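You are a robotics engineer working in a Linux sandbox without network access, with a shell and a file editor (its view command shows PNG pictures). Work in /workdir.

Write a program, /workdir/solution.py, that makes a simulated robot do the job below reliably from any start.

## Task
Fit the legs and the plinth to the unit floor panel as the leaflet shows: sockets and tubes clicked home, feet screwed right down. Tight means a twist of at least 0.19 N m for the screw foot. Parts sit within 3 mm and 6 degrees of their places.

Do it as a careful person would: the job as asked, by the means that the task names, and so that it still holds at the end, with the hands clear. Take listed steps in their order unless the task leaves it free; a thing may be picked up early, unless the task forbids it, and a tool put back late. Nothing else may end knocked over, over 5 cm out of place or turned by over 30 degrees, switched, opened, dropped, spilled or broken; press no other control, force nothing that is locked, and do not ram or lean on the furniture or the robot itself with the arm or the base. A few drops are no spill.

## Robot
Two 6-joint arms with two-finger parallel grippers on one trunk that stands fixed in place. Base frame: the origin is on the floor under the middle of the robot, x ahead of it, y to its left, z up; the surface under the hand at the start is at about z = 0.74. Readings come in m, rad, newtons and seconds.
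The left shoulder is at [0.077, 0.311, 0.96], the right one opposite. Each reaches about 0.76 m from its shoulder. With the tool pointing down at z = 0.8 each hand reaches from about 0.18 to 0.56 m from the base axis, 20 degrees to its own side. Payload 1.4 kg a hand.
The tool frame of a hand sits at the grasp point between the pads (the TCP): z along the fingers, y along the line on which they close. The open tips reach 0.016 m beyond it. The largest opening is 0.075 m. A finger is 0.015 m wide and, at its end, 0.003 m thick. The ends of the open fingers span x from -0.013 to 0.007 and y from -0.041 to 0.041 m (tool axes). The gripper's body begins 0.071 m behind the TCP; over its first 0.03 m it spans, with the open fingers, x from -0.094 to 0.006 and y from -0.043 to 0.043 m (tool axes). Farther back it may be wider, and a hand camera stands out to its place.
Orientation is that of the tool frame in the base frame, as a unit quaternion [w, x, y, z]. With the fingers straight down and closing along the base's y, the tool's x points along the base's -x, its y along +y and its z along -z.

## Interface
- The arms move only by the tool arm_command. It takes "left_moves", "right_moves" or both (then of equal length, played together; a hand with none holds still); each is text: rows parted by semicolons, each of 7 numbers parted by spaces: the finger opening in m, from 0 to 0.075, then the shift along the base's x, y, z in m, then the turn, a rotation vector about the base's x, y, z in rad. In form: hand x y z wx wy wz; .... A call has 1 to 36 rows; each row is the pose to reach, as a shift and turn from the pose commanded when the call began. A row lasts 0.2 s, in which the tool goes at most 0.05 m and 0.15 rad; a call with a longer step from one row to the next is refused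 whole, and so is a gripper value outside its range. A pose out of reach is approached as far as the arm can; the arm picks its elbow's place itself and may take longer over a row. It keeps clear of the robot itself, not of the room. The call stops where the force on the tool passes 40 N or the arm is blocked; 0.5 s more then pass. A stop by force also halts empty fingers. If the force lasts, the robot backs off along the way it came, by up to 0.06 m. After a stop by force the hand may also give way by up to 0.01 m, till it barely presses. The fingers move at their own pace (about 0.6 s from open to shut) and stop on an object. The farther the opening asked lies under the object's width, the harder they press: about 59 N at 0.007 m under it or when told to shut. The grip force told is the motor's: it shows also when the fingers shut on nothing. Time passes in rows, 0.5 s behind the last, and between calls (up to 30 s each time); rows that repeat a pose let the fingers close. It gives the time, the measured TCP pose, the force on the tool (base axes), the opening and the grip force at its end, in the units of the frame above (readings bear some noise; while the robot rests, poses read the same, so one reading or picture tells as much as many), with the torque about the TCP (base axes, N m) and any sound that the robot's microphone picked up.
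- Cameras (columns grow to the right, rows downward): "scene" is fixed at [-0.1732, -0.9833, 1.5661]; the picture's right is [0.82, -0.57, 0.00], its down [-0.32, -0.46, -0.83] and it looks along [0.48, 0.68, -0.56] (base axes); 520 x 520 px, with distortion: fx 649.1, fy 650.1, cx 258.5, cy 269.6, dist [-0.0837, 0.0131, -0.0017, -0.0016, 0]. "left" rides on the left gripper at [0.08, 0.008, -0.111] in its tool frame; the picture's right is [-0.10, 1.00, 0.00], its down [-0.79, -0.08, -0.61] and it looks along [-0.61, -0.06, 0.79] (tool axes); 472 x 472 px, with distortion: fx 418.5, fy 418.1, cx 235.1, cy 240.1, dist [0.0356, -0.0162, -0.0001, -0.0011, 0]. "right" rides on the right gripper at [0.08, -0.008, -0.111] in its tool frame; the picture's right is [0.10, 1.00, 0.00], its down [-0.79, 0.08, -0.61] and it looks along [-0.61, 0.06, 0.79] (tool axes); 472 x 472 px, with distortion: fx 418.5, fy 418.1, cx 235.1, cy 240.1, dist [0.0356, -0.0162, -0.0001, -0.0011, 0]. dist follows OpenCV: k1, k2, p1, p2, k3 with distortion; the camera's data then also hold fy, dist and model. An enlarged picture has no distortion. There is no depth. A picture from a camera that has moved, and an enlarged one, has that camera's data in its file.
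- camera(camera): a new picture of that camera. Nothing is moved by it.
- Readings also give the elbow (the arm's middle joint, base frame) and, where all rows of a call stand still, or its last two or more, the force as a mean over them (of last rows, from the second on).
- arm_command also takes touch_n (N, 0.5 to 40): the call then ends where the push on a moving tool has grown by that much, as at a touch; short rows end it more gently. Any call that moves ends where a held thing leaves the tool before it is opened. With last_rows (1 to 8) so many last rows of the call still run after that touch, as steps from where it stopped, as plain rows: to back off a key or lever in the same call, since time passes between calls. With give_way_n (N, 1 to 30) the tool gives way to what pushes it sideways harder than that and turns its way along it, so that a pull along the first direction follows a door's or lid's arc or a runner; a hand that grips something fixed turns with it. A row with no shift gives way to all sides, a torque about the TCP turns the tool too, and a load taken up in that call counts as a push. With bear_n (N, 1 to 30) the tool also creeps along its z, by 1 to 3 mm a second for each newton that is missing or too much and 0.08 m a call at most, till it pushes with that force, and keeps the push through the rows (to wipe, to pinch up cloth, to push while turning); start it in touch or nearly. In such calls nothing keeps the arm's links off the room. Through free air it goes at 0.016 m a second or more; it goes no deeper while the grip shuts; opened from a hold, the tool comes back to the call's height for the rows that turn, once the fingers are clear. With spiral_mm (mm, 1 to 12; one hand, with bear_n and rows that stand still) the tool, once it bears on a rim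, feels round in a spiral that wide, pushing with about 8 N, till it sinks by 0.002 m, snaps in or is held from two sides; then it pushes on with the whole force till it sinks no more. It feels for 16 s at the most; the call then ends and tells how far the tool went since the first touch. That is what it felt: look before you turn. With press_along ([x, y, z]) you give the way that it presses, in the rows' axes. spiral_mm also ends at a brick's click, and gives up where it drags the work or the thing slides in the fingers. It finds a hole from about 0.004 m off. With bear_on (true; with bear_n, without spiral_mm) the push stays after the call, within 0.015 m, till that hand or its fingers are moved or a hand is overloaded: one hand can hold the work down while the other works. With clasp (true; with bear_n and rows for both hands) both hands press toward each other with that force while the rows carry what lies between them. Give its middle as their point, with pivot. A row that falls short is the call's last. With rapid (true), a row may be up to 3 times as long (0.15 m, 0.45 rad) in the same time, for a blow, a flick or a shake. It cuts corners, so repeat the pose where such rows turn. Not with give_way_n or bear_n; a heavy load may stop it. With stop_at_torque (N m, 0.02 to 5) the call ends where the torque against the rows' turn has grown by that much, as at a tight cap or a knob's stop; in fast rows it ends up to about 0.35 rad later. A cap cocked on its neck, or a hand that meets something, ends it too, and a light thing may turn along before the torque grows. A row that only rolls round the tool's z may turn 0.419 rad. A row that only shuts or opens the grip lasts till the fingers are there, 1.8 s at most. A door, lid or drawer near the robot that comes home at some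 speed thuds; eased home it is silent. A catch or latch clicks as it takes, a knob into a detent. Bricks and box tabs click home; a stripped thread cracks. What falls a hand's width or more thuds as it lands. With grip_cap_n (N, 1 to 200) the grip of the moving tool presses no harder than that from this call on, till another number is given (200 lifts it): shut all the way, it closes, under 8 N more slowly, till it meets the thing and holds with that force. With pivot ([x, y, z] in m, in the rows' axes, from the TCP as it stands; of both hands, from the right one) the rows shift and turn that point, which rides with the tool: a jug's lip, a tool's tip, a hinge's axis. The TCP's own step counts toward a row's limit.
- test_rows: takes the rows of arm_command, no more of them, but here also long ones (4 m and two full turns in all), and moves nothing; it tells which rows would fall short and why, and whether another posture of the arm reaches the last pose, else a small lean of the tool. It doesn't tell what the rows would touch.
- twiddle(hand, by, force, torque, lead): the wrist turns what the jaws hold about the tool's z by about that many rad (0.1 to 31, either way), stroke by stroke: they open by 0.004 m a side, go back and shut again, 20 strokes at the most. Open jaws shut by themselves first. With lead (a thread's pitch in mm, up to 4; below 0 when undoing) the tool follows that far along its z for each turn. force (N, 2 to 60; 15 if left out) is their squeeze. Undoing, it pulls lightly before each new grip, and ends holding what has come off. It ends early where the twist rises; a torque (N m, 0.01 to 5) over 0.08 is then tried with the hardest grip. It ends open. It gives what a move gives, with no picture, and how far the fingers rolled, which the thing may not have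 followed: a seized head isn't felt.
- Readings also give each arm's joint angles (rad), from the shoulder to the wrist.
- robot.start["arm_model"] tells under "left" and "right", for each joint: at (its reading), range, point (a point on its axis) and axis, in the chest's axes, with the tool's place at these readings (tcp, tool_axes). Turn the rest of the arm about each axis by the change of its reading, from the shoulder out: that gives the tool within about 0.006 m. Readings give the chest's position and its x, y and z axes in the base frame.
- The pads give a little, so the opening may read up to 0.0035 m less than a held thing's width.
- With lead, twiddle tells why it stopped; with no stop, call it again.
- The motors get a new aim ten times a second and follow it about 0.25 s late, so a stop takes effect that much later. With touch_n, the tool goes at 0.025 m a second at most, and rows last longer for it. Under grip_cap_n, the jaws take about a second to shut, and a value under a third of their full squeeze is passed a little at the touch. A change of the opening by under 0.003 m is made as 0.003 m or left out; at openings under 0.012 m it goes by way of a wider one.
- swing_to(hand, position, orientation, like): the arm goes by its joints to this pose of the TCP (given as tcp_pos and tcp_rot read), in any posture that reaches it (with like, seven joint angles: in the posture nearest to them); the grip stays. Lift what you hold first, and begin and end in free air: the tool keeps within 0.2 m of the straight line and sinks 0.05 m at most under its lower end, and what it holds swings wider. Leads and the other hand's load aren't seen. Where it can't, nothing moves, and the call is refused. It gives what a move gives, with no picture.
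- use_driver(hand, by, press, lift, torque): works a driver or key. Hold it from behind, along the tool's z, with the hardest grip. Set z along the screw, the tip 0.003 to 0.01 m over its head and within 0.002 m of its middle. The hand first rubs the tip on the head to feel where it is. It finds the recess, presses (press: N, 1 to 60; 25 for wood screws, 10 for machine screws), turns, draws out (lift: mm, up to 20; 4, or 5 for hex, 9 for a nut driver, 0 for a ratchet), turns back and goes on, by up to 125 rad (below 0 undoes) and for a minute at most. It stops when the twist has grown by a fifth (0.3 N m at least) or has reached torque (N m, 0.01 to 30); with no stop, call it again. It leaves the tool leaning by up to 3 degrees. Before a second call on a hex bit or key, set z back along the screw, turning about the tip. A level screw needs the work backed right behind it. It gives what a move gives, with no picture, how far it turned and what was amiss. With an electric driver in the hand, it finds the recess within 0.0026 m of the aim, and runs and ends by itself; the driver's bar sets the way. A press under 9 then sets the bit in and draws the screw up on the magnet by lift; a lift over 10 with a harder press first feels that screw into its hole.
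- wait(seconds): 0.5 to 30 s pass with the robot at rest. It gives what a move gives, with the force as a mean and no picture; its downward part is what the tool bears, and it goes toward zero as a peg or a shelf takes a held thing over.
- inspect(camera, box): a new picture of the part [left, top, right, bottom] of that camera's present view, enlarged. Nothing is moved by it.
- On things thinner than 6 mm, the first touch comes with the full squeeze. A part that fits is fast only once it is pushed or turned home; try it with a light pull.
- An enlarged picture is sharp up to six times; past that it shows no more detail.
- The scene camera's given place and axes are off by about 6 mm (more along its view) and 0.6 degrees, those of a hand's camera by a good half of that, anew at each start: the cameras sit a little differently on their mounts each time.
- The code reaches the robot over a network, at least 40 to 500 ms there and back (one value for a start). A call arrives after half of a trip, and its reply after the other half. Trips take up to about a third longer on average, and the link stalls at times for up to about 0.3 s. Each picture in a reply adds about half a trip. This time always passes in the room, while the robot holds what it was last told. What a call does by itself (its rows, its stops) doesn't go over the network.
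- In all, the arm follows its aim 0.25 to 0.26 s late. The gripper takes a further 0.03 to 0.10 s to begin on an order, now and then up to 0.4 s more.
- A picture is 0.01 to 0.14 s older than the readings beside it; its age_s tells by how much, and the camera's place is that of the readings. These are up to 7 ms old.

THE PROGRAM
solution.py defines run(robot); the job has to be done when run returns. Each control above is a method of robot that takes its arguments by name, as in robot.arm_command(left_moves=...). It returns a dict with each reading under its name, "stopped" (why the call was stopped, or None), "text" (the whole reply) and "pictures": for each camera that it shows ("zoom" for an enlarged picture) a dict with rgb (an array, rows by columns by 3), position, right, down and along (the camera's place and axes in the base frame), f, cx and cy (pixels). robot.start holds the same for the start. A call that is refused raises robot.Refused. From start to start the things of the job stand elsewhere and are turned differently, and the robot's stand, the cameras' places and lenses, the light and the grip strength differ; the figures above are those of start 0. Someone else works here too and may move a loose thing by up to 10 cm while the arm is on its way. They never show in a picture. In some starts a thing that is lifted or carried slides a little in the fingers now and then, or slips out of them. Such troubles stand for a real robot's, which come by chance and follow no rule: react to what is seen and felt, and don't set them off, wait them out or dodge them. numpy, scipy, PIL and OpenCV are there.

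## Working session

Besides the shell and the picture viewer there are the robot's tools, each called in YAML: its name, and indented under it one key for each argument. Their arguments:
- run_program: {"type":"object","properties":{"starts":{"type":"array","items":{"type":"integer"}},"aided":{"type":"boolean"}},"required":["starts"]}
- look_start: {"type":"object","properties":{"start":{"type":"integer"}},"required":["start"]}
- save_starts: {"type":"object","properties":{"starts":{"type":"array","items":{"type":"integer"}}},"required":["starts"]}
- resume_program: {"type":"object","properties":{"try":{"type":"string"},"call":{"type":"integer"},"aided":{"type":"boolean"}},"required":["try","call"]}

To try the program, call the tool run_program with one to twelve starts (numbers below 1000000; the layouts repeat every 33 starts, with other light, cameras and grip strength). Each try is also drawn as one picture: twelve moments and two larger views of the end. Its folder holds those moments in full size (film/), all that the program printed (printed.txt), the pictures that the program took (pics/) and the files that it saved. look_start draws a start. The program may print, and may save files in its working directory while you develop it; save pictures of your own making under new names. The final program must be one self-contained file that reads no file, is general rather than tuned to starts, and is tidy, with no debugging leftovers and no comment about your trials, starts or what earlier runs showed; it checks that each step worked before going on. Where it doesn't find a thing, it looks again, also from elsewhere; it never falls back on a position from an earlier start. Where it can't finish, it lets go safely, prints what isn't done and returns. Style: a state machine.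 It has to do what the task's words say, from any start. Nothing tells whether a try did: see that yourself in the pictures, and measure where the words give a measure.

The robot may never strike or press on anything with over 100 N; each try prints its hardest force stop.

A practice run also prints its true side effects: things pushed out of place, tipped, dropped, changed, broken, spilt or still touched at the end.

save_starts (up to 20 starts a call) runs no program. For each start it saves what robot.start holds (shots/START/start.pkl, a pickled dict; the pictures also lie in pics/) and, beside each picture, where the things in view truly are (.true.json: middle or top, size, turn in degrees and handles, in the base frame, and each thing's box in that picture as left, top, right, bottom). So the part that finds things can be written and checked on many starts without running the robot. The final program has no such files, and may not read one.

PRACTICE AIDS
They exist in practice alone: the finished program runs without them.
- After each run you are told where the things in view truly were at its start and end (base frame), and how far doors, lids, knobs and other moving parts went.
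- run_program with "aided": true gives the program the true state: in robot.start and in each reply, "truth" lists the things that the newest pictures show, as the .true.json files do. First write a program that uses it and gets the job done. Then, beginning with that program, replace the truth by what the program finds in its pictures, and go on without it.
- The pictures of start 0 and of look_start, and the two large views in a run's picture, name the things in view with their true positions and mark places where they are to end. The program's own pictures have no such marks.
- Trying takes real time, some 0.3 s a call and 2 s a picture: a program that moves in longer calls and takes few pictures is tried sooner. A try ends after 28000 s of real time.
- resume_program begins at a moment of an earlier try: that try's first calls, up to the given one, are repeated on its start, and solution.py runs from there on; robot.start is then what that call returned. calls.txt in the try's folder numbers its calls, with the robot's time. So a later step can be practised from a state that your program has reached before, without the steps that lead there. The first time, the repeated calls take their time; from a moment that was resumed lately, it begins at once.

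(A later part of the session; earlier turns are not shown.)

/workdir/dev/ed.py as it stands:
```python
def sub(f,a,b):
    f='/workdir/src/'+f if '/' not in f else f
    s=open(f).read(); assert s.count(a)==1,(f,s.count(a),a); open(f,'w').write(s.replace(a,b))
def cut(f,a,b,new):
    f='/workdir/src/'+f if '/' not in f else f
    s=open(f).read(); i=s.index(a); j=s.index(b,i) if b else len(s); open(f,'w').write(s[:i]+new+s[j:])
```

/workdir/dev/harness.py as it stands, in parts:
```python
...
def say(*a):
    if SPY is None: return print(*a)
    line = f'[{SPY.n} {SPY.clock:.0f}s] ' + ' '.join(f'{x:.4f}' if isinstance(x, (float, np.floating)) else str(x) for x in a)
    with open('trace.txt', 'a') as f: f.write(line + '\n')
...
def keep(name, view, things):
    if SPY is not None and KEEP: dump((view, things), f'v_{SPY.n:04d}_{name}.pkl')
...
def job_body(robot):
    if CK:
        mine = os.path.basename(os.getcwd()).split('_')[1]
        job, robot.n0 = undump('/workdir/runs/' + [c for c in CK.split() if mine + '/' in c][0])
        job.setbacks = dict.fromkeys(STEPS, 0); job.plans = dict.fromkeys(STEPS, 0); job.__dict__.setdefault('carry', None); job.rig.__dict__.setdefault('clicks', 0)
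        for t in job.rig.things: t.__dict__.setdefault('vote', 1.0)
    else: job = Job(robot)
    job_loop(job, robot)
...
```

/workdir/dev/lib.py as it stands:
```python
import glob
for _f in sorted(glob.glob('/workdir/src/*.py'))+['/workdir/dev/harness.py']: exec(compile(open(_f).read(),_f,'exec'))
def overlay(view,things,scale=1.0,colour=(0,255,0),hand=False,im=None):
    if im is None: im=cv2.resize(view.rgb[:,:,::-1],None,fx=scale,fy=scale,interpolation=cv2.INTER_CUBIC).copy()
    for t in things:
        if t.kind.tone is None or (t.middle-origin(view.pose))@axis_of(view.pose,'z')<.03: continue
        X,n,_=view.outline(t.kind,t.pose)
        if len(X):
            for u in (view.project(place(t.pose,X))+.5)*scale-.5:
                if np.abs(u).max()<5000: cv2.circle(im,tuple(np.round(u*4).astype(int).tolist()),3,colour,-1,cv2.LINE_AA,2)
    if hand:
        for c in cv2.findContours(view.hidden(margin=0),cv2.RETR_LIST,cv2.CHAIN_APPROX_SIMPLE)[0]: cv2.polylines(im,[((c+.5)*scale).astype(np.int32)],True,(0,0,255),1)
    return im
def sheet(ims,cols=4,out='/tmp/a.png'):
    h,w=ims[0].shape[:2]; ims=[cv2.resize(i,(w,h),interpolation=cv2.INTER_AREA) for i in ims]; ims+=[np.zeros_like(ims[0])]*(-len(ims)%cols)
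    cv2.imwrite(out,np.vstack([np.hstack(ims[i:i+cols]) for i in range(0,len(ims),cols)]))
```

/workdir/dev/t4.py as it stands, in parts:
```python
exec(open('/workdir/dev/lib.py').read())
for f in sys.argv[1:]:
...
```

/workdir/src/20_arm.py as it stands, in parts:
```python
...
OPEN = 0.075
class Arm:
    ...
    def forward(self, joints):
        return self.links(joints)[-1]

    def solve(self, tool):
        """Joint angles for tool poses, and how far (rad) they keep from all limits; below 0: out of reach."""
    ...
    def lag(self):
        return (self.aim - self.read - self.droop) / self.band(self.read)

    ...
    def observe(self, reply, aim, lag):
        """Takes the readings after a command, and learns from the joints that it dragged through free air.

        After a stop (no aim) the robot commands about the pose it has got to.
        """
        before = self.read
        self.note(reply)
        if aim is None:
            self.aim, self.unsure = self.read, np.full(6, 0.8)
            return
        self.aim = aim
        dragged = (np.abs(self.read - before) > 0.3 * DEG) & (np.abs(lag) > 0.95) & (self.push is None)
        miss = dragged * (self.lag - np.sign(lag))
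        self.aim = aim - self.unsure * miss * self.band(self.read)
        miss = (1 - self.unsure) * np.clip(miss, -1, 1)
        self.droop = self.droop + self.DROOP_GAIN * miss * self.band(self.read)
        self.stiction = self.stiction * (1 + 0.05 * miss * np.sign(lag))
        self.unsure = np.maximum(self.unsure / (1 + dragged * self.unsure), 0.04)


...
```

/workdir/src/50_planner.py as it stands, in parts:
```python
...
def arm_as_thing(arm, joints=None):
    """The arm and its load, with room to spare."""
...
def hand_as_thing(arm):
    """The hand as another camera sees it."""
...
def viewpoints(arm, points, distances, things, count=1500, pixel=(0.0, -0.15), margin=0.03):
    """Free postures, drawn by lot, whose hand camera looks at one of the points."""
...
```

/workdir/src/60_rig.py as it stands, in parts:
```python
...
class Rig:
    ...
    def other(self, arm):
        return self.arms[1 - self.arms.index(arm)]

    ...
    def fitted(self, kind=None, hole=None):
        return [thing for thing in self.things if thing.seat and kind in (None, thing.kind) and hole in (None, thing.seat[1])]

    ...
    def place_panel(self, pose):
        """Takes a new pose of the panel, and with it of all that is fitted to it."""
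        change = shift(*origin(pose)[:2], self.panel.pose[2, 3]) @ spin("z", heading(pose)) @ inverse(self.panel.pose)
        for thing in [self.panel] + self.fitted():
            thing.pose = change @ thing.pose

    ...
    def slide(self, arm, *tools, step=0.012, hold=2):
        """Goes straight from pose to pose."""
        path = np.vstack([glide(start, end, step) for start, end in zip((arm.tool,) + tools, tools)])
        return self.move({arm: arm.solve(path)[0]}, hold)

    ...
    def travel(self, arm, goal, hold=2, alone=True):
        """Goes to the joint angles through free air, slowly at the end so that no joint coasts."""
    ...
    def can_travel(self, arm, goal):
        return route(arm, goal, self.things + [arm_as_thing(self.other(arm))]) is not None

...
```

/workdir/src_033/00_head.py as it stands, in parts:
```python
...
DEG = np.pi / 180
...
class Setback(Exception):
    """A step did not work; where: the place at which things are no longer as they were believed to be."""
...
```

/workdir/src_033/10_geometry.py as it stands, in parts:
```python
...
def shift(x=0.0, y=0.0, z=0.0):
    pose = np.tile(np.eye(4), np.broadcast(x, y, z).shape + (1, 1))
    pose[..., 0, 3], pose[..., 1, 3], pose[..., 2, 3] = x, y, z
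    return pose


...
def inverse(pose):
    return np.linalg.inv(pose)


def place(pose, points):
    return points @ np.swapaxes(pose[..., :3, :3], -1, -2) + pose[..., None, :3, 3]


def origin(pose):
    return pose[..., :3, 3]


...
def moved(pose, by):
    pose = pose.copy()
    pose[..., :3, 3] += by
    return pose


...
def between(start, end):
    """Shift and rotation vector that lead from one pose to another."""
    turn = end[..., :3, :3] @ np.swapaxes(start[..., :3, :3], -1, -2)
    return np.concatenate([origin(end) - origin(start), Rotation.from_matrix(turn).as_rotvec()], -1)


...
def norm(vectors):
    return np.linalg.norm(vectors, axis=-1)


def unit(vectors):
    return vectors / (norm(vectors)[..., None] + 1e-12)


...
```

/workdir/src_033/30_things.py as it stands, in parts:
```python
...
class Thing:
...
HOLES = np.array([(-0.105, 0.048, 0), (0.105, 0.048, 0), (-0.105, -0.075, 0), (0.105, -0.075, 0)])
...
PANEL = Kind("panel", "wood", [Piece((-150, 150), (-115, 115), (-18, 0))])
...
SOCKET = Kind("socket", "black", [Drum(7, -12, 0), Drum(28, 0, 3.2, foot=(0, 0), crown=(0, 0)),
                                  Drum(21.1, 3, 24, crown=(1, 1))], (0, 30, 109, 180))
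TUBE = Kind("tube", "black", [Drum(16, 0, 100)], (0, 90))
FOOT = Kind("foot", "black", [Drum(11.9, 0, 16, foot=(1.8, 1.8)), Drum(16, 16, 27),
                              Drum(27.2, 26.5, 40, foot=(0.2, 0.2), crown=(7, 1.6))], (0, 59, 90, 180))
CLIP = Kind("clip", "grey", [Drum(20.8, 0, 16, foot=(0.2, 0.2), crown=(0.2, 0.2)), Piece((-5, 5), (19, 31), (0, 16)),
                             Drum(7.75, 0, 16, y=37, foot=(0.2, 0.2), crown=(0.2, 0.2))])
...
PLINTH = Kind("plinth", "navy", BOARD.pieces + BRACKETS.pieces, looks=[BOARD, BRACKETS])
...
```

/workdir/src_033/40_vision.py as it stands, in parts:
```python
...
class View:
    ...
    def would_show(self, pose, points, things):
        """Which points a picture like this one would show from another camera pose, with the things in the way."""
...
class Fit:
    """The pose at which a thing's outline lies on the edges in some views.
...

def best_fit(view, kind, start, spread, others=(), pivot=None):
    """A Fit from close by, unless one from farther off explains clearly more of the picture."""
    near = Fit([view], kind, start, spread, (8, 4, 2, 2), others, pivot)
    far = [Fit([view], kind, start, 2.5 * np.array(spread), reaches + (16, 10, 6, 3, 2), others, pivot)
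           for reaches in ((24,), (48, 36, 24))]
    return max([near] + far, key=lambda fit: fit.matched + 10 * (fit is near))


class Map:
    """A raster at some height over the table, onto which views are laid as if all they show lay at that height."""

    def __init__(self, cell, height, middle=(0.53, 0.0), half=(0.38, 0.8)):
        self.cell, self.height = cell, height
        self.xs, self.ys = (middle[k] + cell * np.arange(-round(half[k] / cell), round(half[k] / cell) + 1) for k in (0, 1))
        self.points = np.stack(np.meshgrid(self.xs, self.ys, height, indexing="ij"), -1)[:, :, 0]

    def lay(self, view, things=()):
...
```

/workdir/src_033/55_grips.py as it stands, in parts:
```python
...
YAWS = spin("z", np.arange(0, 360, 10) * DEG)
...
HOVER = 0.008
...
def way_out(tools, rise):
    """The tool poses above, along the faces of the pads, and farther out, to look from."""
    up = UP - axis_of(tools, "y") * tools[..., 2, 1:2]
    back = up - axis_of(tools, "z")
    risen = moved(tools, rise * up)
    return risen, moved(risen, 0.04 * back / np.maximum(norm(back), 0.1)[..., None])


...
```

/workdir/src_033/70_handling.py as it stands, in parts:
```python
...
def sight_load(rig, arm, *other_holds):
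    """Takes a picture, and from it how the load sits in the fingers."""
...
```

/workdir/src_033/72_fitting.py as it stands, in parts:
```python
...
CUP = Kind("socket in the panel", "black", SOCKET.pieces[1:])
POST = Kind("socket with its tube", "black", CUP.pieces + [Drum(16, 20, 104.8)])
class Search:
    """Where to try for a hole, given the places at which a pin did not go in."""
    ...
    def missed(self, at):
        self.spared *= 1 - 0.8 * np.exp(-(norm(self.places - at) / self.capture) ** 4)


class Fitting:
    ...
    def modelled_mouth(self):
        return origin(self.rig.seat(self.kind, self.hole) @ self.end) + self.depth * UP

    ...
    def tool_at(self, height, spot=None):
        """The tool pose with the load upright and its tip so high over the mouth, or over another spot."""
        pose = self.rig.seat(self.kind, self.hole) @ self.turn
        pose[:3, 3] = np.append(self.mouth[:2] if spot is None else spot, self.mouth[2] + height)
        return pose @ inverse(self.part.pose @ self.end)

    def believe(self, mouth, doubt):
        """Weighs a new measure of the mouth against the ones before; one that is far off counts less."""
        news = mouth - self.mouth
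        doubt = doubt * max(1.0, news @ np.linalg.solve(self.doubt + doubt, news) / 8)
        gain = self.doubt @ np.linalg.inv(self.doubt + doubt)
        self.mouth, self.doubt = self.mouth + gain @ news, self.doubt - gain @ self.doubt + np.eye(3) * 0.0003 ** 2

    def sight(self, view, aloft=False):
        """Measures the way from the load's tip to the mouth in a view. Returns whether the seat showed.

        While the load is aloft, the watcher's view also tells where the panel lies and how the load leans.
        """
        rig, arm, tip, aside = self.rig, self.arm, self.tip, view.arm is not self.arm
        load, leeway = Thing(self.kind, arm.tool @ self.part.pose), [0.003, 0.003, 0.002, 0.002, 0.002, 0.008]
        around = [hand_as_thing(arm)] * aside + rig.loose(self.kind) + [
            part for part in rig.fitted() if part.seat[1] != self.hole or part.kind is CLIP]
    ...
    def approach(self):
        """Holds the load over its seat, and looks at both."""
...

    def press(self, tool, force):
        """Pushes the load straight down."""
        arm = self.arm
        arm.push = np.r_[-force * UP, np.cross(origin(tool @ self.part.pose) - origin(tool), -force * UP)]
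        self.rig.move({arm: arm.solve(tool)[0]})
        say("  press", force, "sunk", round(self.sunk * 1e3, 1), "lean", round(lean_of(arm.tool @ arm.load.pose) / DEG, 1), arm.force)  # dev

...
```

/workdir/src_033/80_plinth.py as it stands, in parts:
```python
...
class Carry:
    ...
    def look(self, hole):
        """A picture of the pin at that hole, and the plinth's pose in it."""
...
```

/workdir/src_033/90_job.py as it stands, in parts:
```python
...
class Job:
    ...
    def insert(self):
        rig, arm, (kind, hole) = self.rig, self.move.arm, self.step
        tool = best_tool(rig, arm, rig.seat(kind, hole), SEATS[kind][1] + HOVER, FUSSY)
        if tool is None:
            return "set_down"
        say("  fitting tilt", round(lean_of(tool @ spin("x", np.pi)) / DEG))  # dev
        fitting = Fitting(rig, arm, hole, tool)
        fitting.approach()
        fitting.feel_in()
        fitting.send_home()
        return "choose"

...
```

```bash
cd /workdir; cat > /tmp/e.py <<'E'
import sys; sys.path.insert(0,'/workdir/dev')
from ed import *
f='20_arm.py'
sub(f,'''        self.aim = aim - self.unsure * miss''','''        if np.abs(miss).max() > 2.5:
            self.unsure = np.full(6, 0.8)
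        self.aim = aim - self.unsure * miss''')
f='40_vision.py'
cut(f,'def best_fit(','class Map','''def best_fit(views, kind, start, spread, others=(), pivot=None):
    """A Fit from close by, unless one from farther off explains clearly more of the pictures."""
    near = Fit(views, kind, start, spread, (8, 4, 2, 2), others, pivot)
    far = [Fit(views, kind, start, 2.5 * np.array(spread), reaches + (16, 10, 6, 3, 2), others, pivot)
           for reaches in ((24,), (48, 36, 24))]
    return max([near] + far, key=lambda fit: fit.matched + 10 * (fit is near))


''')
import re
for f in ('70_handling.py','75_screwing.py','80_plinth.py'):
    s=open('src/'+f).read(); open('src/'+f,'w').write(s.replace('best_fit(view,','best_fit([view],'))
f='72_fitting.py'
cut(f,'    def sight(self','    def press(','''    def sight(self, views):
        """Measures the way from the load's tip to the mouth in views from one place. Returns whether the seat showed.

        The watcher's views also tell where the panel lies and how the load leans.
        """
        rig, arm, tip, aside = self.rig, self.arm, self.tip, views[0].arm is self.watcher
        load, leeway = Thing(self.kind, arm.tool @ self.part.pose), [0.003, 0.003, 0.002, 0.002, 0.002, 0.008]
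        around = [hand_as_thing(arm)] * aside + [thing for thing in rig.things if thing.kind.tone in ("black", "grey")
                                                 and (thing.kind is CLIP or thing not in rig.fitted(hole=self.hole))]
        if aside:
            panel = best_fit(views[:1], PANEL, rig.panel.pose, leeway, around + rig.fitted() + [load], self.modelled_mouth())
            say("  panel", (between(rig.panel.pose, panel.pose) * 1e3).round(1), panel.matched, round(panel.share, 2))  # dev
            if panel.share > 0.5 and panel.matched > 70:
                rig.place_panel(panel.pose)
        base, mouth = rig.panel, self.modelled_mouth()
        if self.kind is not SOCKET:
            base = Thing(CUP if self.kind is TUBE else POST, rig.seat(SOCKET, self.hole))
        seat = best_fit(views, base.kind, base.pose, leeway, around + [load], mouth)
        held = best_fit(views, self.kind, load.pose, [0.003] * 3 + [0.015] * 3, around + [base] * (base is not rig.panel), tip)
        seen_tip, seen_mouth = origin(held.pose @ self.end), place(seat.pose @ inverse(base.pose), mouth[None])[0]
        before = self.mouth  # dev
        shows = seat.share > 0.4 and seat.matched > 20
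        if shows and held.share > 0.3:
            ray = unit(tip - origin(views[0].pose))
            self.believe(tip + seen_mouth - seen_tip,
                         seat.doubt + held.doubt + np.eye(3) * 0.0004 ** 2 + np.outer(ray, ray) * 0.005 ** 2)
            if aside:
                self.part.pose = inverse(arm.tool) @ moved(held.pose, tip - seen_tip)
        say("  sight", "side" if aside else "own ", "seat", seat.matched, round(seat.share, 2), "held", held.matched, round(held.share, 2), (between(load.pose, held.pose)[3:] / DEG).round(1), "meas", ((tip + seen_mouth - seen_tip - before) * 1e3).round(1), "upd", ((self.mouth - before) * 1e3).round(1), "sd", (np.sqrt(np.diag(self.doubt)) * 1e3).round(1))  # dev
        for view in views: keep(("side" if aside else "own") + str(views.index(view)), view, [Thing(base.kind, seat.pose), Thing(self.kind, held.pose)])  # dev
        return shows

    def watch(self):
        return bool(self.watcher) and self.sight([self.rig.look(self.watcher), self.rig.look(self.watcher, self.tip)])

    def post_watcher(self):
        """Takes the other hand to where it sees tip and mouth across the holder's line of sight, and is not in the way."""
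        rig, arm, watcher = self.rig, self.arm, self.rig.other(self.arm)
        watcher.opening = OPEN
        tools = np.array([arm.tool, self.tool_at(-self.depth), way_out(self.tool_at(HOVER), 0)[1]])
        things = rig.things + [arm_as_thing(arm, joints) for joints in arm.solve(tools)[0]]
        postures = viewpoints(watcher, self.mouth, (0.22, 0.48), things, 5000, (0.0, -0.22), 0.012)
        cameras = watcher.forward(postures) @ watcher.mount
        sights = self.mouth - origin(cameras)
        merits = (norm(np.cross(unit(sights), unit(self.mouth - origin(arm.tool @ arm.mount)))) - 1.5 * norm(sights)
                  - 4 * (unit(sights)[:, 2] + 0.6) ** 2)
        rings = place(YAWS[::4], np.array([(0.016, 0, 0), (0.028, 0, 0.012), (0.02, 0, -0.015)])).reshape(-1, 3)
        points = np.vstack([self.mouth + rings, self.tip + rings, place(rig.panel.pose, 1.4 * HOLES)])
        solid = [hand_as_thing(arm)] + [thing for thing in rig.things if thing.kind in (TUBE, FOOT, PLINTH)
                                        and thing not in rig.fitted(hole=self.hole)]
        best = sorted(np.argsort(-merits)[:60], key=lambda k: -merits[k]
                      - 2 * rig.latest[watcher.name].would_show(cameras[k], points, solid).mean())
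        for joints in postures[best[:3]]:
            if rig.can_travel(watcher, joints):
                rig.travel(watcher, joints, alone=False)
                self.watcher = watcher
                return

    def aloft(self):
        """Joint angles that hold the load over its seat, so that both can be seen."""
        joints, room = self.arm.solve(np.array([self.tool_at(height) for height in (0.022, 0.017, 0.012)]))
        return joints[np.argmax(np.minimum(room, 0.02))]

    def feel_in(self):
        """Looks, dabs the load on the rim and slides it there toward the hole, over and over, until it sinks in."""
        rig, arm, start, search = self.rig, self.arm, self.mouth[:2], Search(0.0015)
        rig.travel(arm, self.aloft())
        self.post_watcher()
        for _ in range(8):
            own = sight_load(rig, arm)
            if not any([self.watch(), self.sight([own])]):
                raise Setback("the panel is not where it was")
            aim = start + search.best(self.mouth[:2] - start)
            rig.slide(arm, self.tool_at(HOVER, aim), step=0.006)
            say("  hover", ((self.tip[:2] - aim) * 1e3).round(1), arm.lag.round(1))  # dev
            arm.push = np.zeros(6)
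            for slid in range(3):
                rig.slide(arm, self.tool_at(-0.008 - 0.001 * slid, aim), step=0.004)
                if 0.002 < self.sunk < 0.006:
                    self.watch()
                say("  peck" if not slid else "  slide", "aim", ((aim - self.mouth[:2]) * 1e3).round(1), "at", ((self.tip - self.mouth)[:2] * 1e3).round(1), "sunk", round(self.sunk * 1e3, 1), arm.force)  # dev
                if self.sunk > 0.0045:
                    return
                if self.sunk < 0.0018:
                    self.believe(self.tip, np.diag([1.0, 1.0, 0.001]) ** 2)
                    search.missed(self.tip[:2] - start)
                wish = start + search.best(self.mouth[:2] - start)
                aim = aim + wish - self.tip[:2] + 0.0015 * unit(wish - self.tip[:2])
            rig.slide(arm, self.tool_at(HOVER, self.tip[:2]), step=0.005, hold=0)
            arm.push = None
            rig.slide(arm, arm.forward(self.aloft()))
        raise Setback(f"the {self.kind.name} did not go in")

''')
sub('90_job.py','''        fitting.approach()
''','')
sub('/workdir/dev/harness.py',"""job.__dict__.setdefault('carry', None); job.rig.__dict__.setdefault('clicks', 0)
        for t in job.rig.things: t.__dict__.setdefault('vote', 1.0)""","pass")
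E
python3 /tmp/e.py; cat src/80_plinth.py
```

```text
# ---------------------------------------------------------------- hanging the plinth

PINS = np.array([(-0.105, -0.0095, 0.0263), (0.105, -0.0095, 0.0263)])
PIN_DEPTH = 0.0137
PLINTH_WEIGHT = 3.5
PLINTH_SKIN = np.column_stack(grid(np.linspace(-0.15, 0.15, 31), (0, 0.016), (0.003, 0.03, 0.06, 0.12)))
STAND = Kind("stand", None, [Piece((-72, 72), (-22, 54), (-5, 28))])
EYE = np.array([(0, 0.037, 0.016)])
LEG = Kind("leg", "black", SOCKET.pieces[1:] + [Drum(16, 40, 116), Drum(27.2, 115.3, 128.8, foot=(0.2, 0.2), crown=(7, 1.6))])


def grips_at_end(side):
    """Grips on one end of the plinth, with their widths and drawbacks. The hand may come askew, to reach farther."""
    heights, tilts, skews = grid([0.07, 0.08, 0.09, 0.105, 0.12], np.arange(40, 90, 4) * DEG, np.arange(0, 56, 5) * DEG)
    overlap = 0.022 - 0.013 * skews
    bite = (overlap + 0.016 * np.sin(skews)) / np.cos(skews)
    poses = (shift(side * (0.15 - bite / 2), 0.008, heights) @ spin("z", np.pi / 2 + side * (np.pi / 2 - skews))
             @ shift(overlap / 2) @ pointing(0, tilts) @ shift(0.011, 0, -0.0165))
    return poses, 0.016 * np.cos(skews) + bite * np.sin(skews), 5 * skews ** 2


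def grips_on_top(places=(0,), drawback=4):
    places, turns, tilts = grid(places, [0, np.pi], np.arange(-20, 61, 5) * DEG)
    poses = shift(places, 0.008, 0.104) @ pointing(turns, tilts) @ shift(*-PAD)
    return poses, np.full(len(tilts), 0.016), drawback + tilts ** 2


def plinth_room(poses, things):
    """How far the plinth keeps from the things at each pose."""
    skin = np.vstack([PLINTH_SKIN, BRACKETS.corners[::4]])
    return room_around(place(poses, skin), 0, [thing for thing in things if thing.kind is not PLINTH])


def plinth_way(start, end, things):
    """Poses that lead from over one pose of the plinth to over another, as low as the things allow."""
    for height in (TABLE + 0.055, TABLE + 0.17):
        first, last = (moved(pose, (height - pose[2, 3]) * UP) for pose in (start, end))
        way = np.concatenate([first[None], glide(first, last, 0.015)])
        if plinth_room(way, [thing for thing in things if thing.kind is FOOT]).min() > 0.003:
            break
    return way


def plinth_rests(rig, plinth):
    """Poses in which the plinth can stand for a while: between the legs, or on the table a little nearer."""
    x, y, turns = grid((-0.03, 0.03), (-0.05, 0, 0.05), np.arange(-120, -59, 15) * DEG)
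    between_legs = rig.panel.pose @ shift(x, y) @ spin("z", turns)
    x, y, turns = grid(np.linspace(-0.06, 0.06, 5), np.arange(-0.07, -0.005, 0.008), np.array([-5, 0, 5]) * DEG)
    nearer = shift(*origin(plinth.pose)[:2], TABLE) @ spin("z", heading(plinth.pose)) @ shift(x, y) @ spin("z", turns)
    rests = np.concatenate([between_legs, nearer])
    stand = [Thing(STAND, plinth.pose)] * bool(TABLE + 0.003 < plinth.pose[2, 3] < TABLE + 0.012)
    return rests[plinth_room(moved(rests, 0.005 * UP), rig.things + stand) > 0.007]


def sight_leg(rig, view, hole, leeway=0.0):
    """The foot of the leg at that hole as the view shows it, or None. Takes the turn of its clip if that shows."""
    base, clip = rig.seat(SOCKET, hole), rig.fitted(CLIP, hole)[0]
    others = [part for part in rig.fitted() if part.seat[1] != hole]
    leg = best_fit([view], LEG, base, [0.003, 0.003, leeway, 0, 0, 0], others + [clip])
    ring = leg.pose @ inverse(base) @ clip.pose
    fits = [Fit([view], CLIP, ring @ spin("z", turn * DEG), [0.0003] * 3 + [0, 0, 0.05], (6, 4, 2, 2),
                rig.fitted(TUBE) + rig.fitted(FOOT), origin(ring)) for turn in (0, -8, 8, -16, 16, -24, 24)]
    turned = max(fits, key=lambda fit: fit.matched + 4 * (fit is fits[0]))
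    say("  leg", hole, (between(base, leg.pose)[:3] * 1e3).round(1), leg.matched, round(leg.share, 2), "clip", round(heading(inverse(base) @ turned.pose) / DEG, 1), turned.matched, [fit.matched for fit in fits])  # dev
    keep(f"leg{hole}", view, [Thing(LEG, leg.pose), Thing(CLIP, turned.pose)])  # dev
    if leg.share < 0.35:
        raise Setback("the legs are not where they were")
    if turned.matched > 25:
        clip.pose = clip.pose @ spin("z", heading(inverse(ring) @ turned.pose))
    return leg.pose


def peer_at_clip(rig, hole):
    """A close picture of the clip at that hole, by the nearer free hand."""
    around = np.column_stack(grid((-0.012, 0.012), (0.03, 0.042), (0.005, 0.02, 0.035)))
    points = place(rig.seat(CLIP, hole), np.vstack([around, [(0, 0, 0.115), (0, -0.035, -0.02)]]))
    arm = min((arm for arm in rig.arms if not arm.load), key=lambda arm: norm(points[0] - arm.base))
    return rig.peer(arm, points, (0.2, 0.3))


def pin_miss(rig, view, hole, plinth):
    """How far the pin at that hole is off its place, along the panel's axes, if the plinth stands on the panel."""
    seat = sight_leg(rig, view, hole) @ shift(*-HOLES[hole]) @ PLINTH_SEAT
    start = seat @ shift(*place(inverse(rig.seat(PLINTH, 0)), origin(plinth.pose)[None])[0] * (1, 1, 0))
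    board = best_fit([view], PLINTH, start, [0.002, 0.002, 0, 0.006, 0.006, 0.006], rig.fitted(), place(start, PINS)[hole])
    miss = (place(inverse(seat) @ board.pose, PINS) - PINS)[hole]
    say("  pin", hole, view.arm.name, (miss * 1e3).round(1), (between(seat, board.pose)[3:] / DEG).round(1), board.matched, round(board.share, 2))  # dev
    keep(f"pin{hole}", view, [Thing(PLINTH, board.pose)])  # dev
    if board.share < 0.35:
        raise Setback("the plinth is not at its seat", plinth.middle)
    plinth.pose = rig.seat(PLINTH, 0) @ shift(*miss)
    return miss


def across_sight(view, point, by):
    """The part of a shift of the point that shows in the picture."""
    ray = (point - origin(view.pose)) / norm(point - origin(view.pose))
    return by - ray * (by @ ray)


class Carry:
    """The easiest way for one of the teams of hands to bring the plinth from one pose to another, and the doing of it."""

    def __init__(self, rig, start, end, final=False, teams=None):
        self.rig, self.goal, self.final = rig, end, final
        things = [thing for thing in rig.things if thing.kind is not PLINTH]
        self.way = end[None] if teams else plinth_way(start, end @ shift(y=0.012 * final), things)
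        right, left = rig.arms
        self.cost, self.grips, self.widths = np.inf, {}, {}
        for team in teams or ({right: grips_at_end(1), left: grips_at_end(-1)}, {right: grips_on_top()}, {left: grips_on_top()}):
            total, grips, widths = 0.0, {}, {}
            for arm, (poses, spans, costs) in team.items():
                for pose in (start, end) * bool(total < self.cost):
                    costs = costs + effort(arm, pose @ poses, 0.0, things + [Thing(PLINTH, pose)], spans + 0.014, 0)
                able = np.flatnonzero(total + costs < self.cost)
                joints, room = arm.solve(self.way[:, None] @ poses[able])
                gaps = clearance(arm, joints, things, spans[able])
                costs[able[(room.min(0) < 0.02) | (gaps.min(0) < 0.002)]] = np.inf
                total, grips[arm], widths[arm] = total + costs.min(), poses[np.argmin(costs)], spans[np.argmin(costs)]
            if total < self.cost:
                self.cost, self.grips, self.widths = total, grips, widths

    @property
    def pose(self):
        """Where the hands have the plinth."""
        marks = 0.03 * np.vstack([np.eye(3), -np.eye(3)])
        own, now = (place(np.array(tools), marks).reshape(-1, 3)
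                    for tools in (list(self.grips.values()), [arm.tool for arm in self.grips]))
        pose = shift(*now.mean(0))
        pose[:3, :3] = Rotation.align_vectors(now - now.mean(0), own - own.mean(0))[0].as_matrix()
        return pose @ shift(*-own.mean(0))

    def know(self, pose):
        self.plinth.pose = pose
        self.grips = {arm: inverse(pose) @ arm.tool for arm in self.grips}

    def go(self, *poses, step=0.012, bearing=PLINTH_WEIGHT):
        """Takes the plinth straight from pose to pose, bearing so much of its weight."""
        path = np.vstack([glide(start, end, step) for start, end in zip((self.pose,) + poses, poses)])
        for arm in self.grips:
            arm.push = np.r_[bearing / len(self.grips) * UP, 0, 0, 0]
        self.rig.move({arm: arm.solve(path @ grip)[0] for arm, grip in self.grips.items()})
        self.plinth.pose = self.pose

    def grasp(self, plinth, squeeze):
        rig, self.plinth, tools = self.rig, plinth, {}
        for arm in rig.arms:
            rig.park(arm)
        for arm, grip in self.grips.items():
            arm.opening = self.widths[arm] + 0.022
            rig.travel(arm, arm.solve(way_out(plinth.pose @ grip, 0)[1])[0], alone=False)
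            view, before = rig.look(arm), plinth.pose
            relocate(rig, view, plinth, 0.3)
            tools[arm] = plinth.pose @ grip
            tools[arm][:3, 3] = origin(before @ grip) + across_sight(view, origin(tools[arm]), between(before @ grip, tools[arm])[:3])
            plinth.pose = before
        for arm, tool in tools.items():
            rig.slide(arm, way_out(tool, 0)[1], tool, step=0.008)
            rig.settle(arm, tool, 0.002)
            arm.push = np.zeros(6)
        rig.set_jaws({arm: 0.0 for arm in tools}, grip_cap_n=squeeze)
        say("  shut", [(round(arm.width, 4), round(float(self.widths[arm]), 4), (between(tools[arm], arm.tool) * 1e3).round(0)) for arm in tools])  # dev
        if any(abs(arm.width - self.widths[arm] + 0.001) > 0.006 for arm in tools):
            self.let_go()
            raise Setback("the plinth was missed", plinth.middle)
        self.know(plinth.pose)
        for arm in tools:
            arm.load, arm.held_width = Thing(PLINTH, inverse(self.grips[arm])), 0.016

    def take(self, plinth):
        self.grasp(plinth, 30 if len(self.grips) > 1 else 200)
        self.go(moved(plinth.pose, 0.025 * UP), step=0.006)
        self.go(*self.way[[0, -1]])
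        say("  carried", [(round(arm.width, 4), arm.force) for arm in self.grips], (between(self.way[-1], self.pose) * 1e3).round(1))  # dev

    def let_go(self):
        for arm in self.grips:
            arm.load = None
        self.rig.set_jaws({arm: self.widths[arm] + 0.014 for arm in self.grips}, grip_cap_n=200)
        for arm in self.grips:
            arm.push = None
            self.rig.slide(arm, way_out(arm.tool, 0)[1], step=0.008)

    def look(self, hole):
        """A picture of the pin at that hole, and the plinth's pose in it."""
        rig, start = self.rig, self.pose
        view = rig.look(rig.arms[1 - hole]) if len(self.grips) > 1 else peer_at_clip(rig, hole)
        board = best_fit([view], PLINTH, start, [0.002] * 3 + [0.012] * 3, rig.fitted(), place(start, PINS)[hole])
        say("  board", hole, (between(start, board.pose) * 1e3).round(0), board.matched, round(board.share, 2))  # dev
        keep(f"board{hole}", view, [Thing(PLINTH, board.pose)])  # dev
        if board.share < 0.25:
            raise Setback("the plinth has shifted in the fingers")
        return view, board.pose

    def set_down(self, rest):
        if len(self.grips) > 1:
            first, second = (self.look(hole)[1] for hole in (0, 1))
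            self.know(twisted(first, between(first, second) / 2, origin(first)))
        self.go(moved(rest, 0.03 * UP), moved(rest, 0.008 * UP))
        self.go(moved(rest, -0.003 * UP), step=0.004, bearing=0)
        self.plinth.pose = moved(self.pose, (rest[2, 3] - self.pose[2, 3]) * UP)
        self.let_go()

    def sight(self):
        """Looks at both pins and legs. Returns the mouths of the eyes."""
        rig, pins, seen, misses = self.rig, place(self.pose, PINS), [], []
        for hole in (0, 1):
            view, board = self.look(hole)
            base = rig.seat(SOCKET, hole)
            leg = across_sight(view, origin(base) + 0.08 * UP, origin(sight_leg(rig, view, hole, 0.002)) - origin(base))
            pin = pins[hole] + across_sight(view, pins[hole], place(board, PINS)[hole] - pins[hole])
            seen.append(board)
            misses.append(place(rig.fitted(CLIP, hole)[0].pose, EYE)[0] + leg - pin)
        self.know(twisted(seen[0], between(*seen) / 2, origin(seen[0])))
        return misses + place(self.pose, PINS)

    def over(self, points, offsets):
        """The upright pose that has the pins at the points, each off by so much along the panel's axes."""
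        first, second = points + np.array(offsets) @ self.goal[:3, :3].T
        along = (second - first) / norm(second - first)
        return (shift(*(first + second) / 2) @ spin("z", np.arctan2(along[1], along[0])) @ spin("y", -np.arcsin(along[2]))
                @ shift(*-PINS.mean(0)))

    def hang(self):
        """Dabs each pin on its eye until it sinks in, then stands the plinth on the panel."""
        self.go(moved(self.goal @ shift(y=0.012), (PIN_DEPTH + HOVER + 0.003) * UP))
        eyes = self.sight()
        sunk, searches = np.zeros(2, bool), [Search(0.0018, 0.002) for _ in PINS]
        offsets, apart = np.zeros((2, 3)), (np.diff(eyes, axis=0) @ self.goal[:3, 0])[0] - norm(PINS[1] - PINS[0])
        for _ in range(16):
            lead = int(sunk[0])
            offsets[lead, :2] = searches[lead].aim()
            offsets[1 - lead, 0] = offsets[lead, 0] + apart * (2 * lead - 1)
            offsets[:, 2] = np.where(sunk, -0.008, 0.007)
            self.go(self.over(eyes, offsets), step=0.006)
            offsets[:, 2] = -0.011
            self.go(self.over(eyes, offsets), step=0.004, bearing=PLINTH_WEIGHT / 2)
            misses = (place(self.pose, PINS) - eyes) @ self.goal[:3, :3]
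            sunk = misses[:, 2] < -0.0055
            say("  peck", lead, (searches[lead].wish * 1e3).round(1), (misses * 1e3).round(1).tolist(), sunk, [arm.force for arm in self.grips])  # dev
            offsets[:, :2] = misses[:, :2]
            if sunk.all():
                offsets[:, 2] = -PIN_DEPTH - 0.003
                self.go(self.over(eyes, offsets), step=0.004, bearing=0)
                self.plinth.pose = self.goal
                return self.let_go()
            if not sunk[lead]:
                searches[lead].missed(misses[lead, :2])
            offsets[:, 2] = np.where(sunk, -0.008, 0.007)
            self.go(self.over(eyes, offsets), step=0.005)
        self.go(self.over(eyes, [(0, 0, HOVER)] * 2), step=0.005)
        raise Setback("the plinth's pins did not go in")


def look_at_plinth(rig, plinth):
    """Takes the plinth's pose from a wide view."""
    points = place(plinth.pose, np.column_stack(grid(np.linspace(-0.16, 0.16, 7), (-0.02,), (0.01, 0.06, 0.13))))
    arm = min(rig.arms, key=lambda arm: norm(plinth.middle - 0.1 * axis_of(plinth.pose, "y") - arm.base))
    relocate(rig, rig.peer(arm, points, (0.3, 0.42)), plinth, 0.4)


def plan_carry(rig, plinth):
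    """The first Carry toward the plinth's seat: straight there, or to a rest for a new grip."""
    seat = rig.seat(PLINTH, 0)
    direct = Carry(rig, plinth.pose, seat, True)
    ways = [(direct.cost, direct)]
    for rest in plinth_rests(rig, plinth) if direct.cost > 14 else ():
        first = Carry(rig, plinth.pose, rest)
        if first.cost < np.inf:
            ways.append((first.cost + Carry(rig, rest, seat, True).cost, first))
    cost, carry = min(ways, key=lambda way: way[0])
    if cost == np.inf:
        raise Setback("the plinth cannot be brought to its seat")
    return carry


def set_straight(rig, plinth):
    """Slides the hung plinth lengthwise with one hand, while the other watches a pin."""
    families = (grips_on_top((-0.05, 0, 0.05), 0), grips_at_end(1), grips_at_end(-1))
    carry = Carry(rig, plinth.pose, plinth.pose, teams=[{arm: grips} for arm in rig.arms for grips in families])
    if carry.cost == np.inf:
        raise Setback("the plinth cannot be reached")
    (holder, grip), = carry.grips.items()
    say("  STRAIGHT", holder.name, origin(grip).round(2), round(lean_of(grip @ spin("x", np.pi)) / DEG), round(np.degrees(np.arcsin(abs(grip[0, 1])))))  # dev
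    carry.grasp(plinth, 12)
    try:
        hole = int(np.argmax(norm(place(plinth.pose, PINS) - (origin(holder.tool) + holder.base) / 2)))
        view = peer_at_clip(rig, hole)
        for _ in range(8):
            aside = pin_miss(rig, view, hole, plinth)[0]
            if abs(aside) < 0.0008:
                break
            carry.go(carry.pose @ shift(-0.8 * aside), step=0.001, bearing=0)
            view = rig.look(view.arm)
    finally:
        carry.let_go()
```

```bash
cd /workdir; cat dev/q.py dev/layouts.py
```

```text
exec(open('/workdir/dev/lib.py').read()); exec(open('/workdir/dev/layouts.py').read())
def desc(c):
    return ' | '.join(f"{a.name} h{g[2,3]:.3f} t{lean_of(g@spin('x',np.pi))/DEG:.0f} m{np.degrees(np.arcsin(abs(g[0,1]))):.0f}" for a,g in c.grips.items())+f' cost {c.cost:.1f} z{c.way[0,2,3]:.2f}'
for s in (map(int,sys.argv[1:]) if sys.argv[1:] else range(33)):
    rig=fake_rig(s); rig.panel=[t for t in rig.things if t.kind is PANEL][0]
    pl=rig.loose(PLINTH)[0]; t0=time.time()
    rig.things=[t for t in rig.things if t.kind not in SEATS]+[Thing(k,rig.seat(k,h)) for k,h in STEPS[:-1]]
    if s==15: rig.things.append(Thing(Kind("holder","wood",[Piece((-46,46),(-75,75),(-22,10))]),shift(0.686,-0.1,0.762)))
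    try:
        c=plan_carry(rig,pl); o=desc(c)
        if not c.final: pl.pose=c.goal; o+=f' REST {origin(inverse(rig.panel.pose)@c.goal).round(2)} => '+desc(plan_carry(rig,pl))
    except Setback: o='FAIL'
    print(s,o,f'{time.time()-t0:.1f}s')
import json
def layout(s):
    seen = {}
    for f in sorted(glob.glob(f'/workdir/shots/{s}/pics/*.true.json'), key=lambda f: 'scene' not in f):
        d = json.load(open(f)); d = d if isinstance(d, list) else d.get('things', d)
        for t in d: seen.setdefault((t['name'], tuple(np.round(t['centre'], 2))), t)
    truth = list(seen.values()); tp = true_things(truth, 'panel')[0]
    panel = shift(*tp['centre'][:2], 0.758) @ spin('z', tp['yaw'] * DEG)
    return panel, things_from_truth(truth, panel), truth
def fake_rig(s):
    class R: start = pickle.load(open(f'/workdir/shots/{s}/start.pkl', 'rb'))
    rig = Rig(R); panel, things, truth = layout(s)
    rig.things = [Thing(PLATFORM, shift()), Thing(ROOM, shift(*origin(panel)[:2], TABLE)), Thing(PANEL, panel)] + things
    return rig
```

```bash
cd /workdir; cat > /tmp/e.py <<'E'
import sys; sys.path.insert(0,'/workdir/dev')
from ed import *
f='80_plinth.py'
sub(f,'''    """Poses in which the plinth can stand for a while: between the legs, or on the table a little nearer."""
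''','''    """Poses in which the plinth can stand for a while: between the legs, beside its seat, or on the table a little nearer."""
    beside = rig.seat(PLINTH, 0) @ shift(np.array([-0.045, -0.035, -0.025, -0.018, 0.018, 0.025, 0.035, 0.045]))
''')
sub(f,'rests = np.concatenate([between_legs, nearer])','rests = np.concatenate([beside, between_legs, nearer])')
sub(f,'spans + 0.014, 0)','spans + 0.014, 0, 0.6)')
E
python3 /tmp/e.py; python3 dev/q.py 2>&1 | cut -c1-200
```

```text
0 right h0.111 t84 m30 | left h0.112 t80 m15 cost 4.0 z0.80 1.2s
1 right h0.112 t80 m30 | left h0.101 t68 m10 cost 4.0 z0.80 1.6s
2 right h0.111 t84 m20 | left h0.098 t76 m25 cost 4.0 z0.80 1.1s
3 right h0.111 t84 m40 | left h0.090 t56 m5 cost 5.5 z0.80 2.0s
4 right h0.098 t76 m15 | left h0.115 t72 m20 cost 3.2 z0.80 1.3s
5 right h0.070 t56 m25 | left h0.090 t56 m10 cost 3.1 z0.80 1.8s
6 right h0.067 t64 m10 | left h0.097 t80 m25 cost 3.4 z0.80 1.4s
7 right h0.069 t60 m10 | left h0.115 t72 m20 cost 3.0 z0.80 1.6s
8 right h0.115 t72 m25 | left h0.111 t84 m10 cost 3.4 z0.80 1.2s
9 right h0.070 t56 m15 | left h0.111 t84 m20 cost 3.1 z0.80 1.3s
10 right h0.108 t48 m10 | left h0.111 t84 m30 cost 3.8 z0.80 1.7s
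11 right h0.075 t72 m25 | left h0.111 t84 m10 cost 3.7 z0.80 1.3s
12 right h0.100 t72 m30 | left h0.113 t76 m20 cost 3.9 z0.91 REST [-0.03  0.05  0.  ] => left h0.109 t30 m0 cost 5.0 z0.91 29.7s
13 right h0.098 t76 m30 | left h0.069 t60 m10 cost 4.0 z0.80 1.5s
14 right h0.097 t80 m5 | left h0.075 t72 m30 cost 3.9 z0.80 1.4s
15 right h0.111 t84 m45 | left h0.111 t84 m35 cost 8.3 z0.80 REST [-0.07  0.25 -0.02] => right h0.111 t84 m40 | left h0.112 t80 m30 cost 7.4 z0.80 10.5s
16 right h0.076 t40 m10 | left h0.111 t84 m30 cost 3.5 z0.80 1.7s
17 right h0.070 t56 m20 | left h0.075 t72 m10 cost 3.1 z0.80 1.6s
18 right h0.070 t56 m25 | left h0.083 t48 m5 cost 3.3 z0.80 1.8s
19 right h0.113 t76 m35 | left h0.111 t84 m15 cost 4.6 z0.80 0.8s
20 right h0.069 t60 m10 | left h0.069 t60 m20 cost 3.0 z0.80 1.9s
21 right h0.112 t80 m30 | left h0.090 t56 m10 cost 3.6 z0.80 1.7s
22 right h0.097 t80 m25 | left h0.069 t60 m10 cost 3.5 z0.80 1.5s
23 right h0.067 t64 m30 | left h0.111 t84 m10 cost 3.7 z0.80 1.3s
24 right h0.098 t76 m15 | left h0.116 t68 m25 cost 3.4 z0.80 1.7s
25 right h0.112 t80 m40 | left h0.090 t56 m5 cost 6.0 z0.80 1.5s
26 right h0.090 t56 m5 | left h0.112 t80 m40 cost 6.2 z0.80 1.4s
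27 right h0.083 t76 m15 | left h0.115 t72 m25 cost 3.5 z0.91 REST [-0.03  0.05  0.  ] => left h0.111 t15 m0 cost 4.8 z0.91 30.3s
28 right h0.076 t40 m10 | left h0.097 t80 m20 cost 3.0 z0.80 1.7s
29 right h0.116 t68 m15 | left h0.111 t84 m25 cost 3.5 z0.80 1.2s
30 right h0.073 t48 m20 | left h0.090 t56 m5 cost 2.9 z0.80 1.7s
31 right h0.111 t84 m40 | left h0.111 t84 m20 cost 7.7 z0.80 0.6s
32 right h0.075 t72 m15 | left h0.111 t84 m30 cost 4.1 z0.80 1.2s
```

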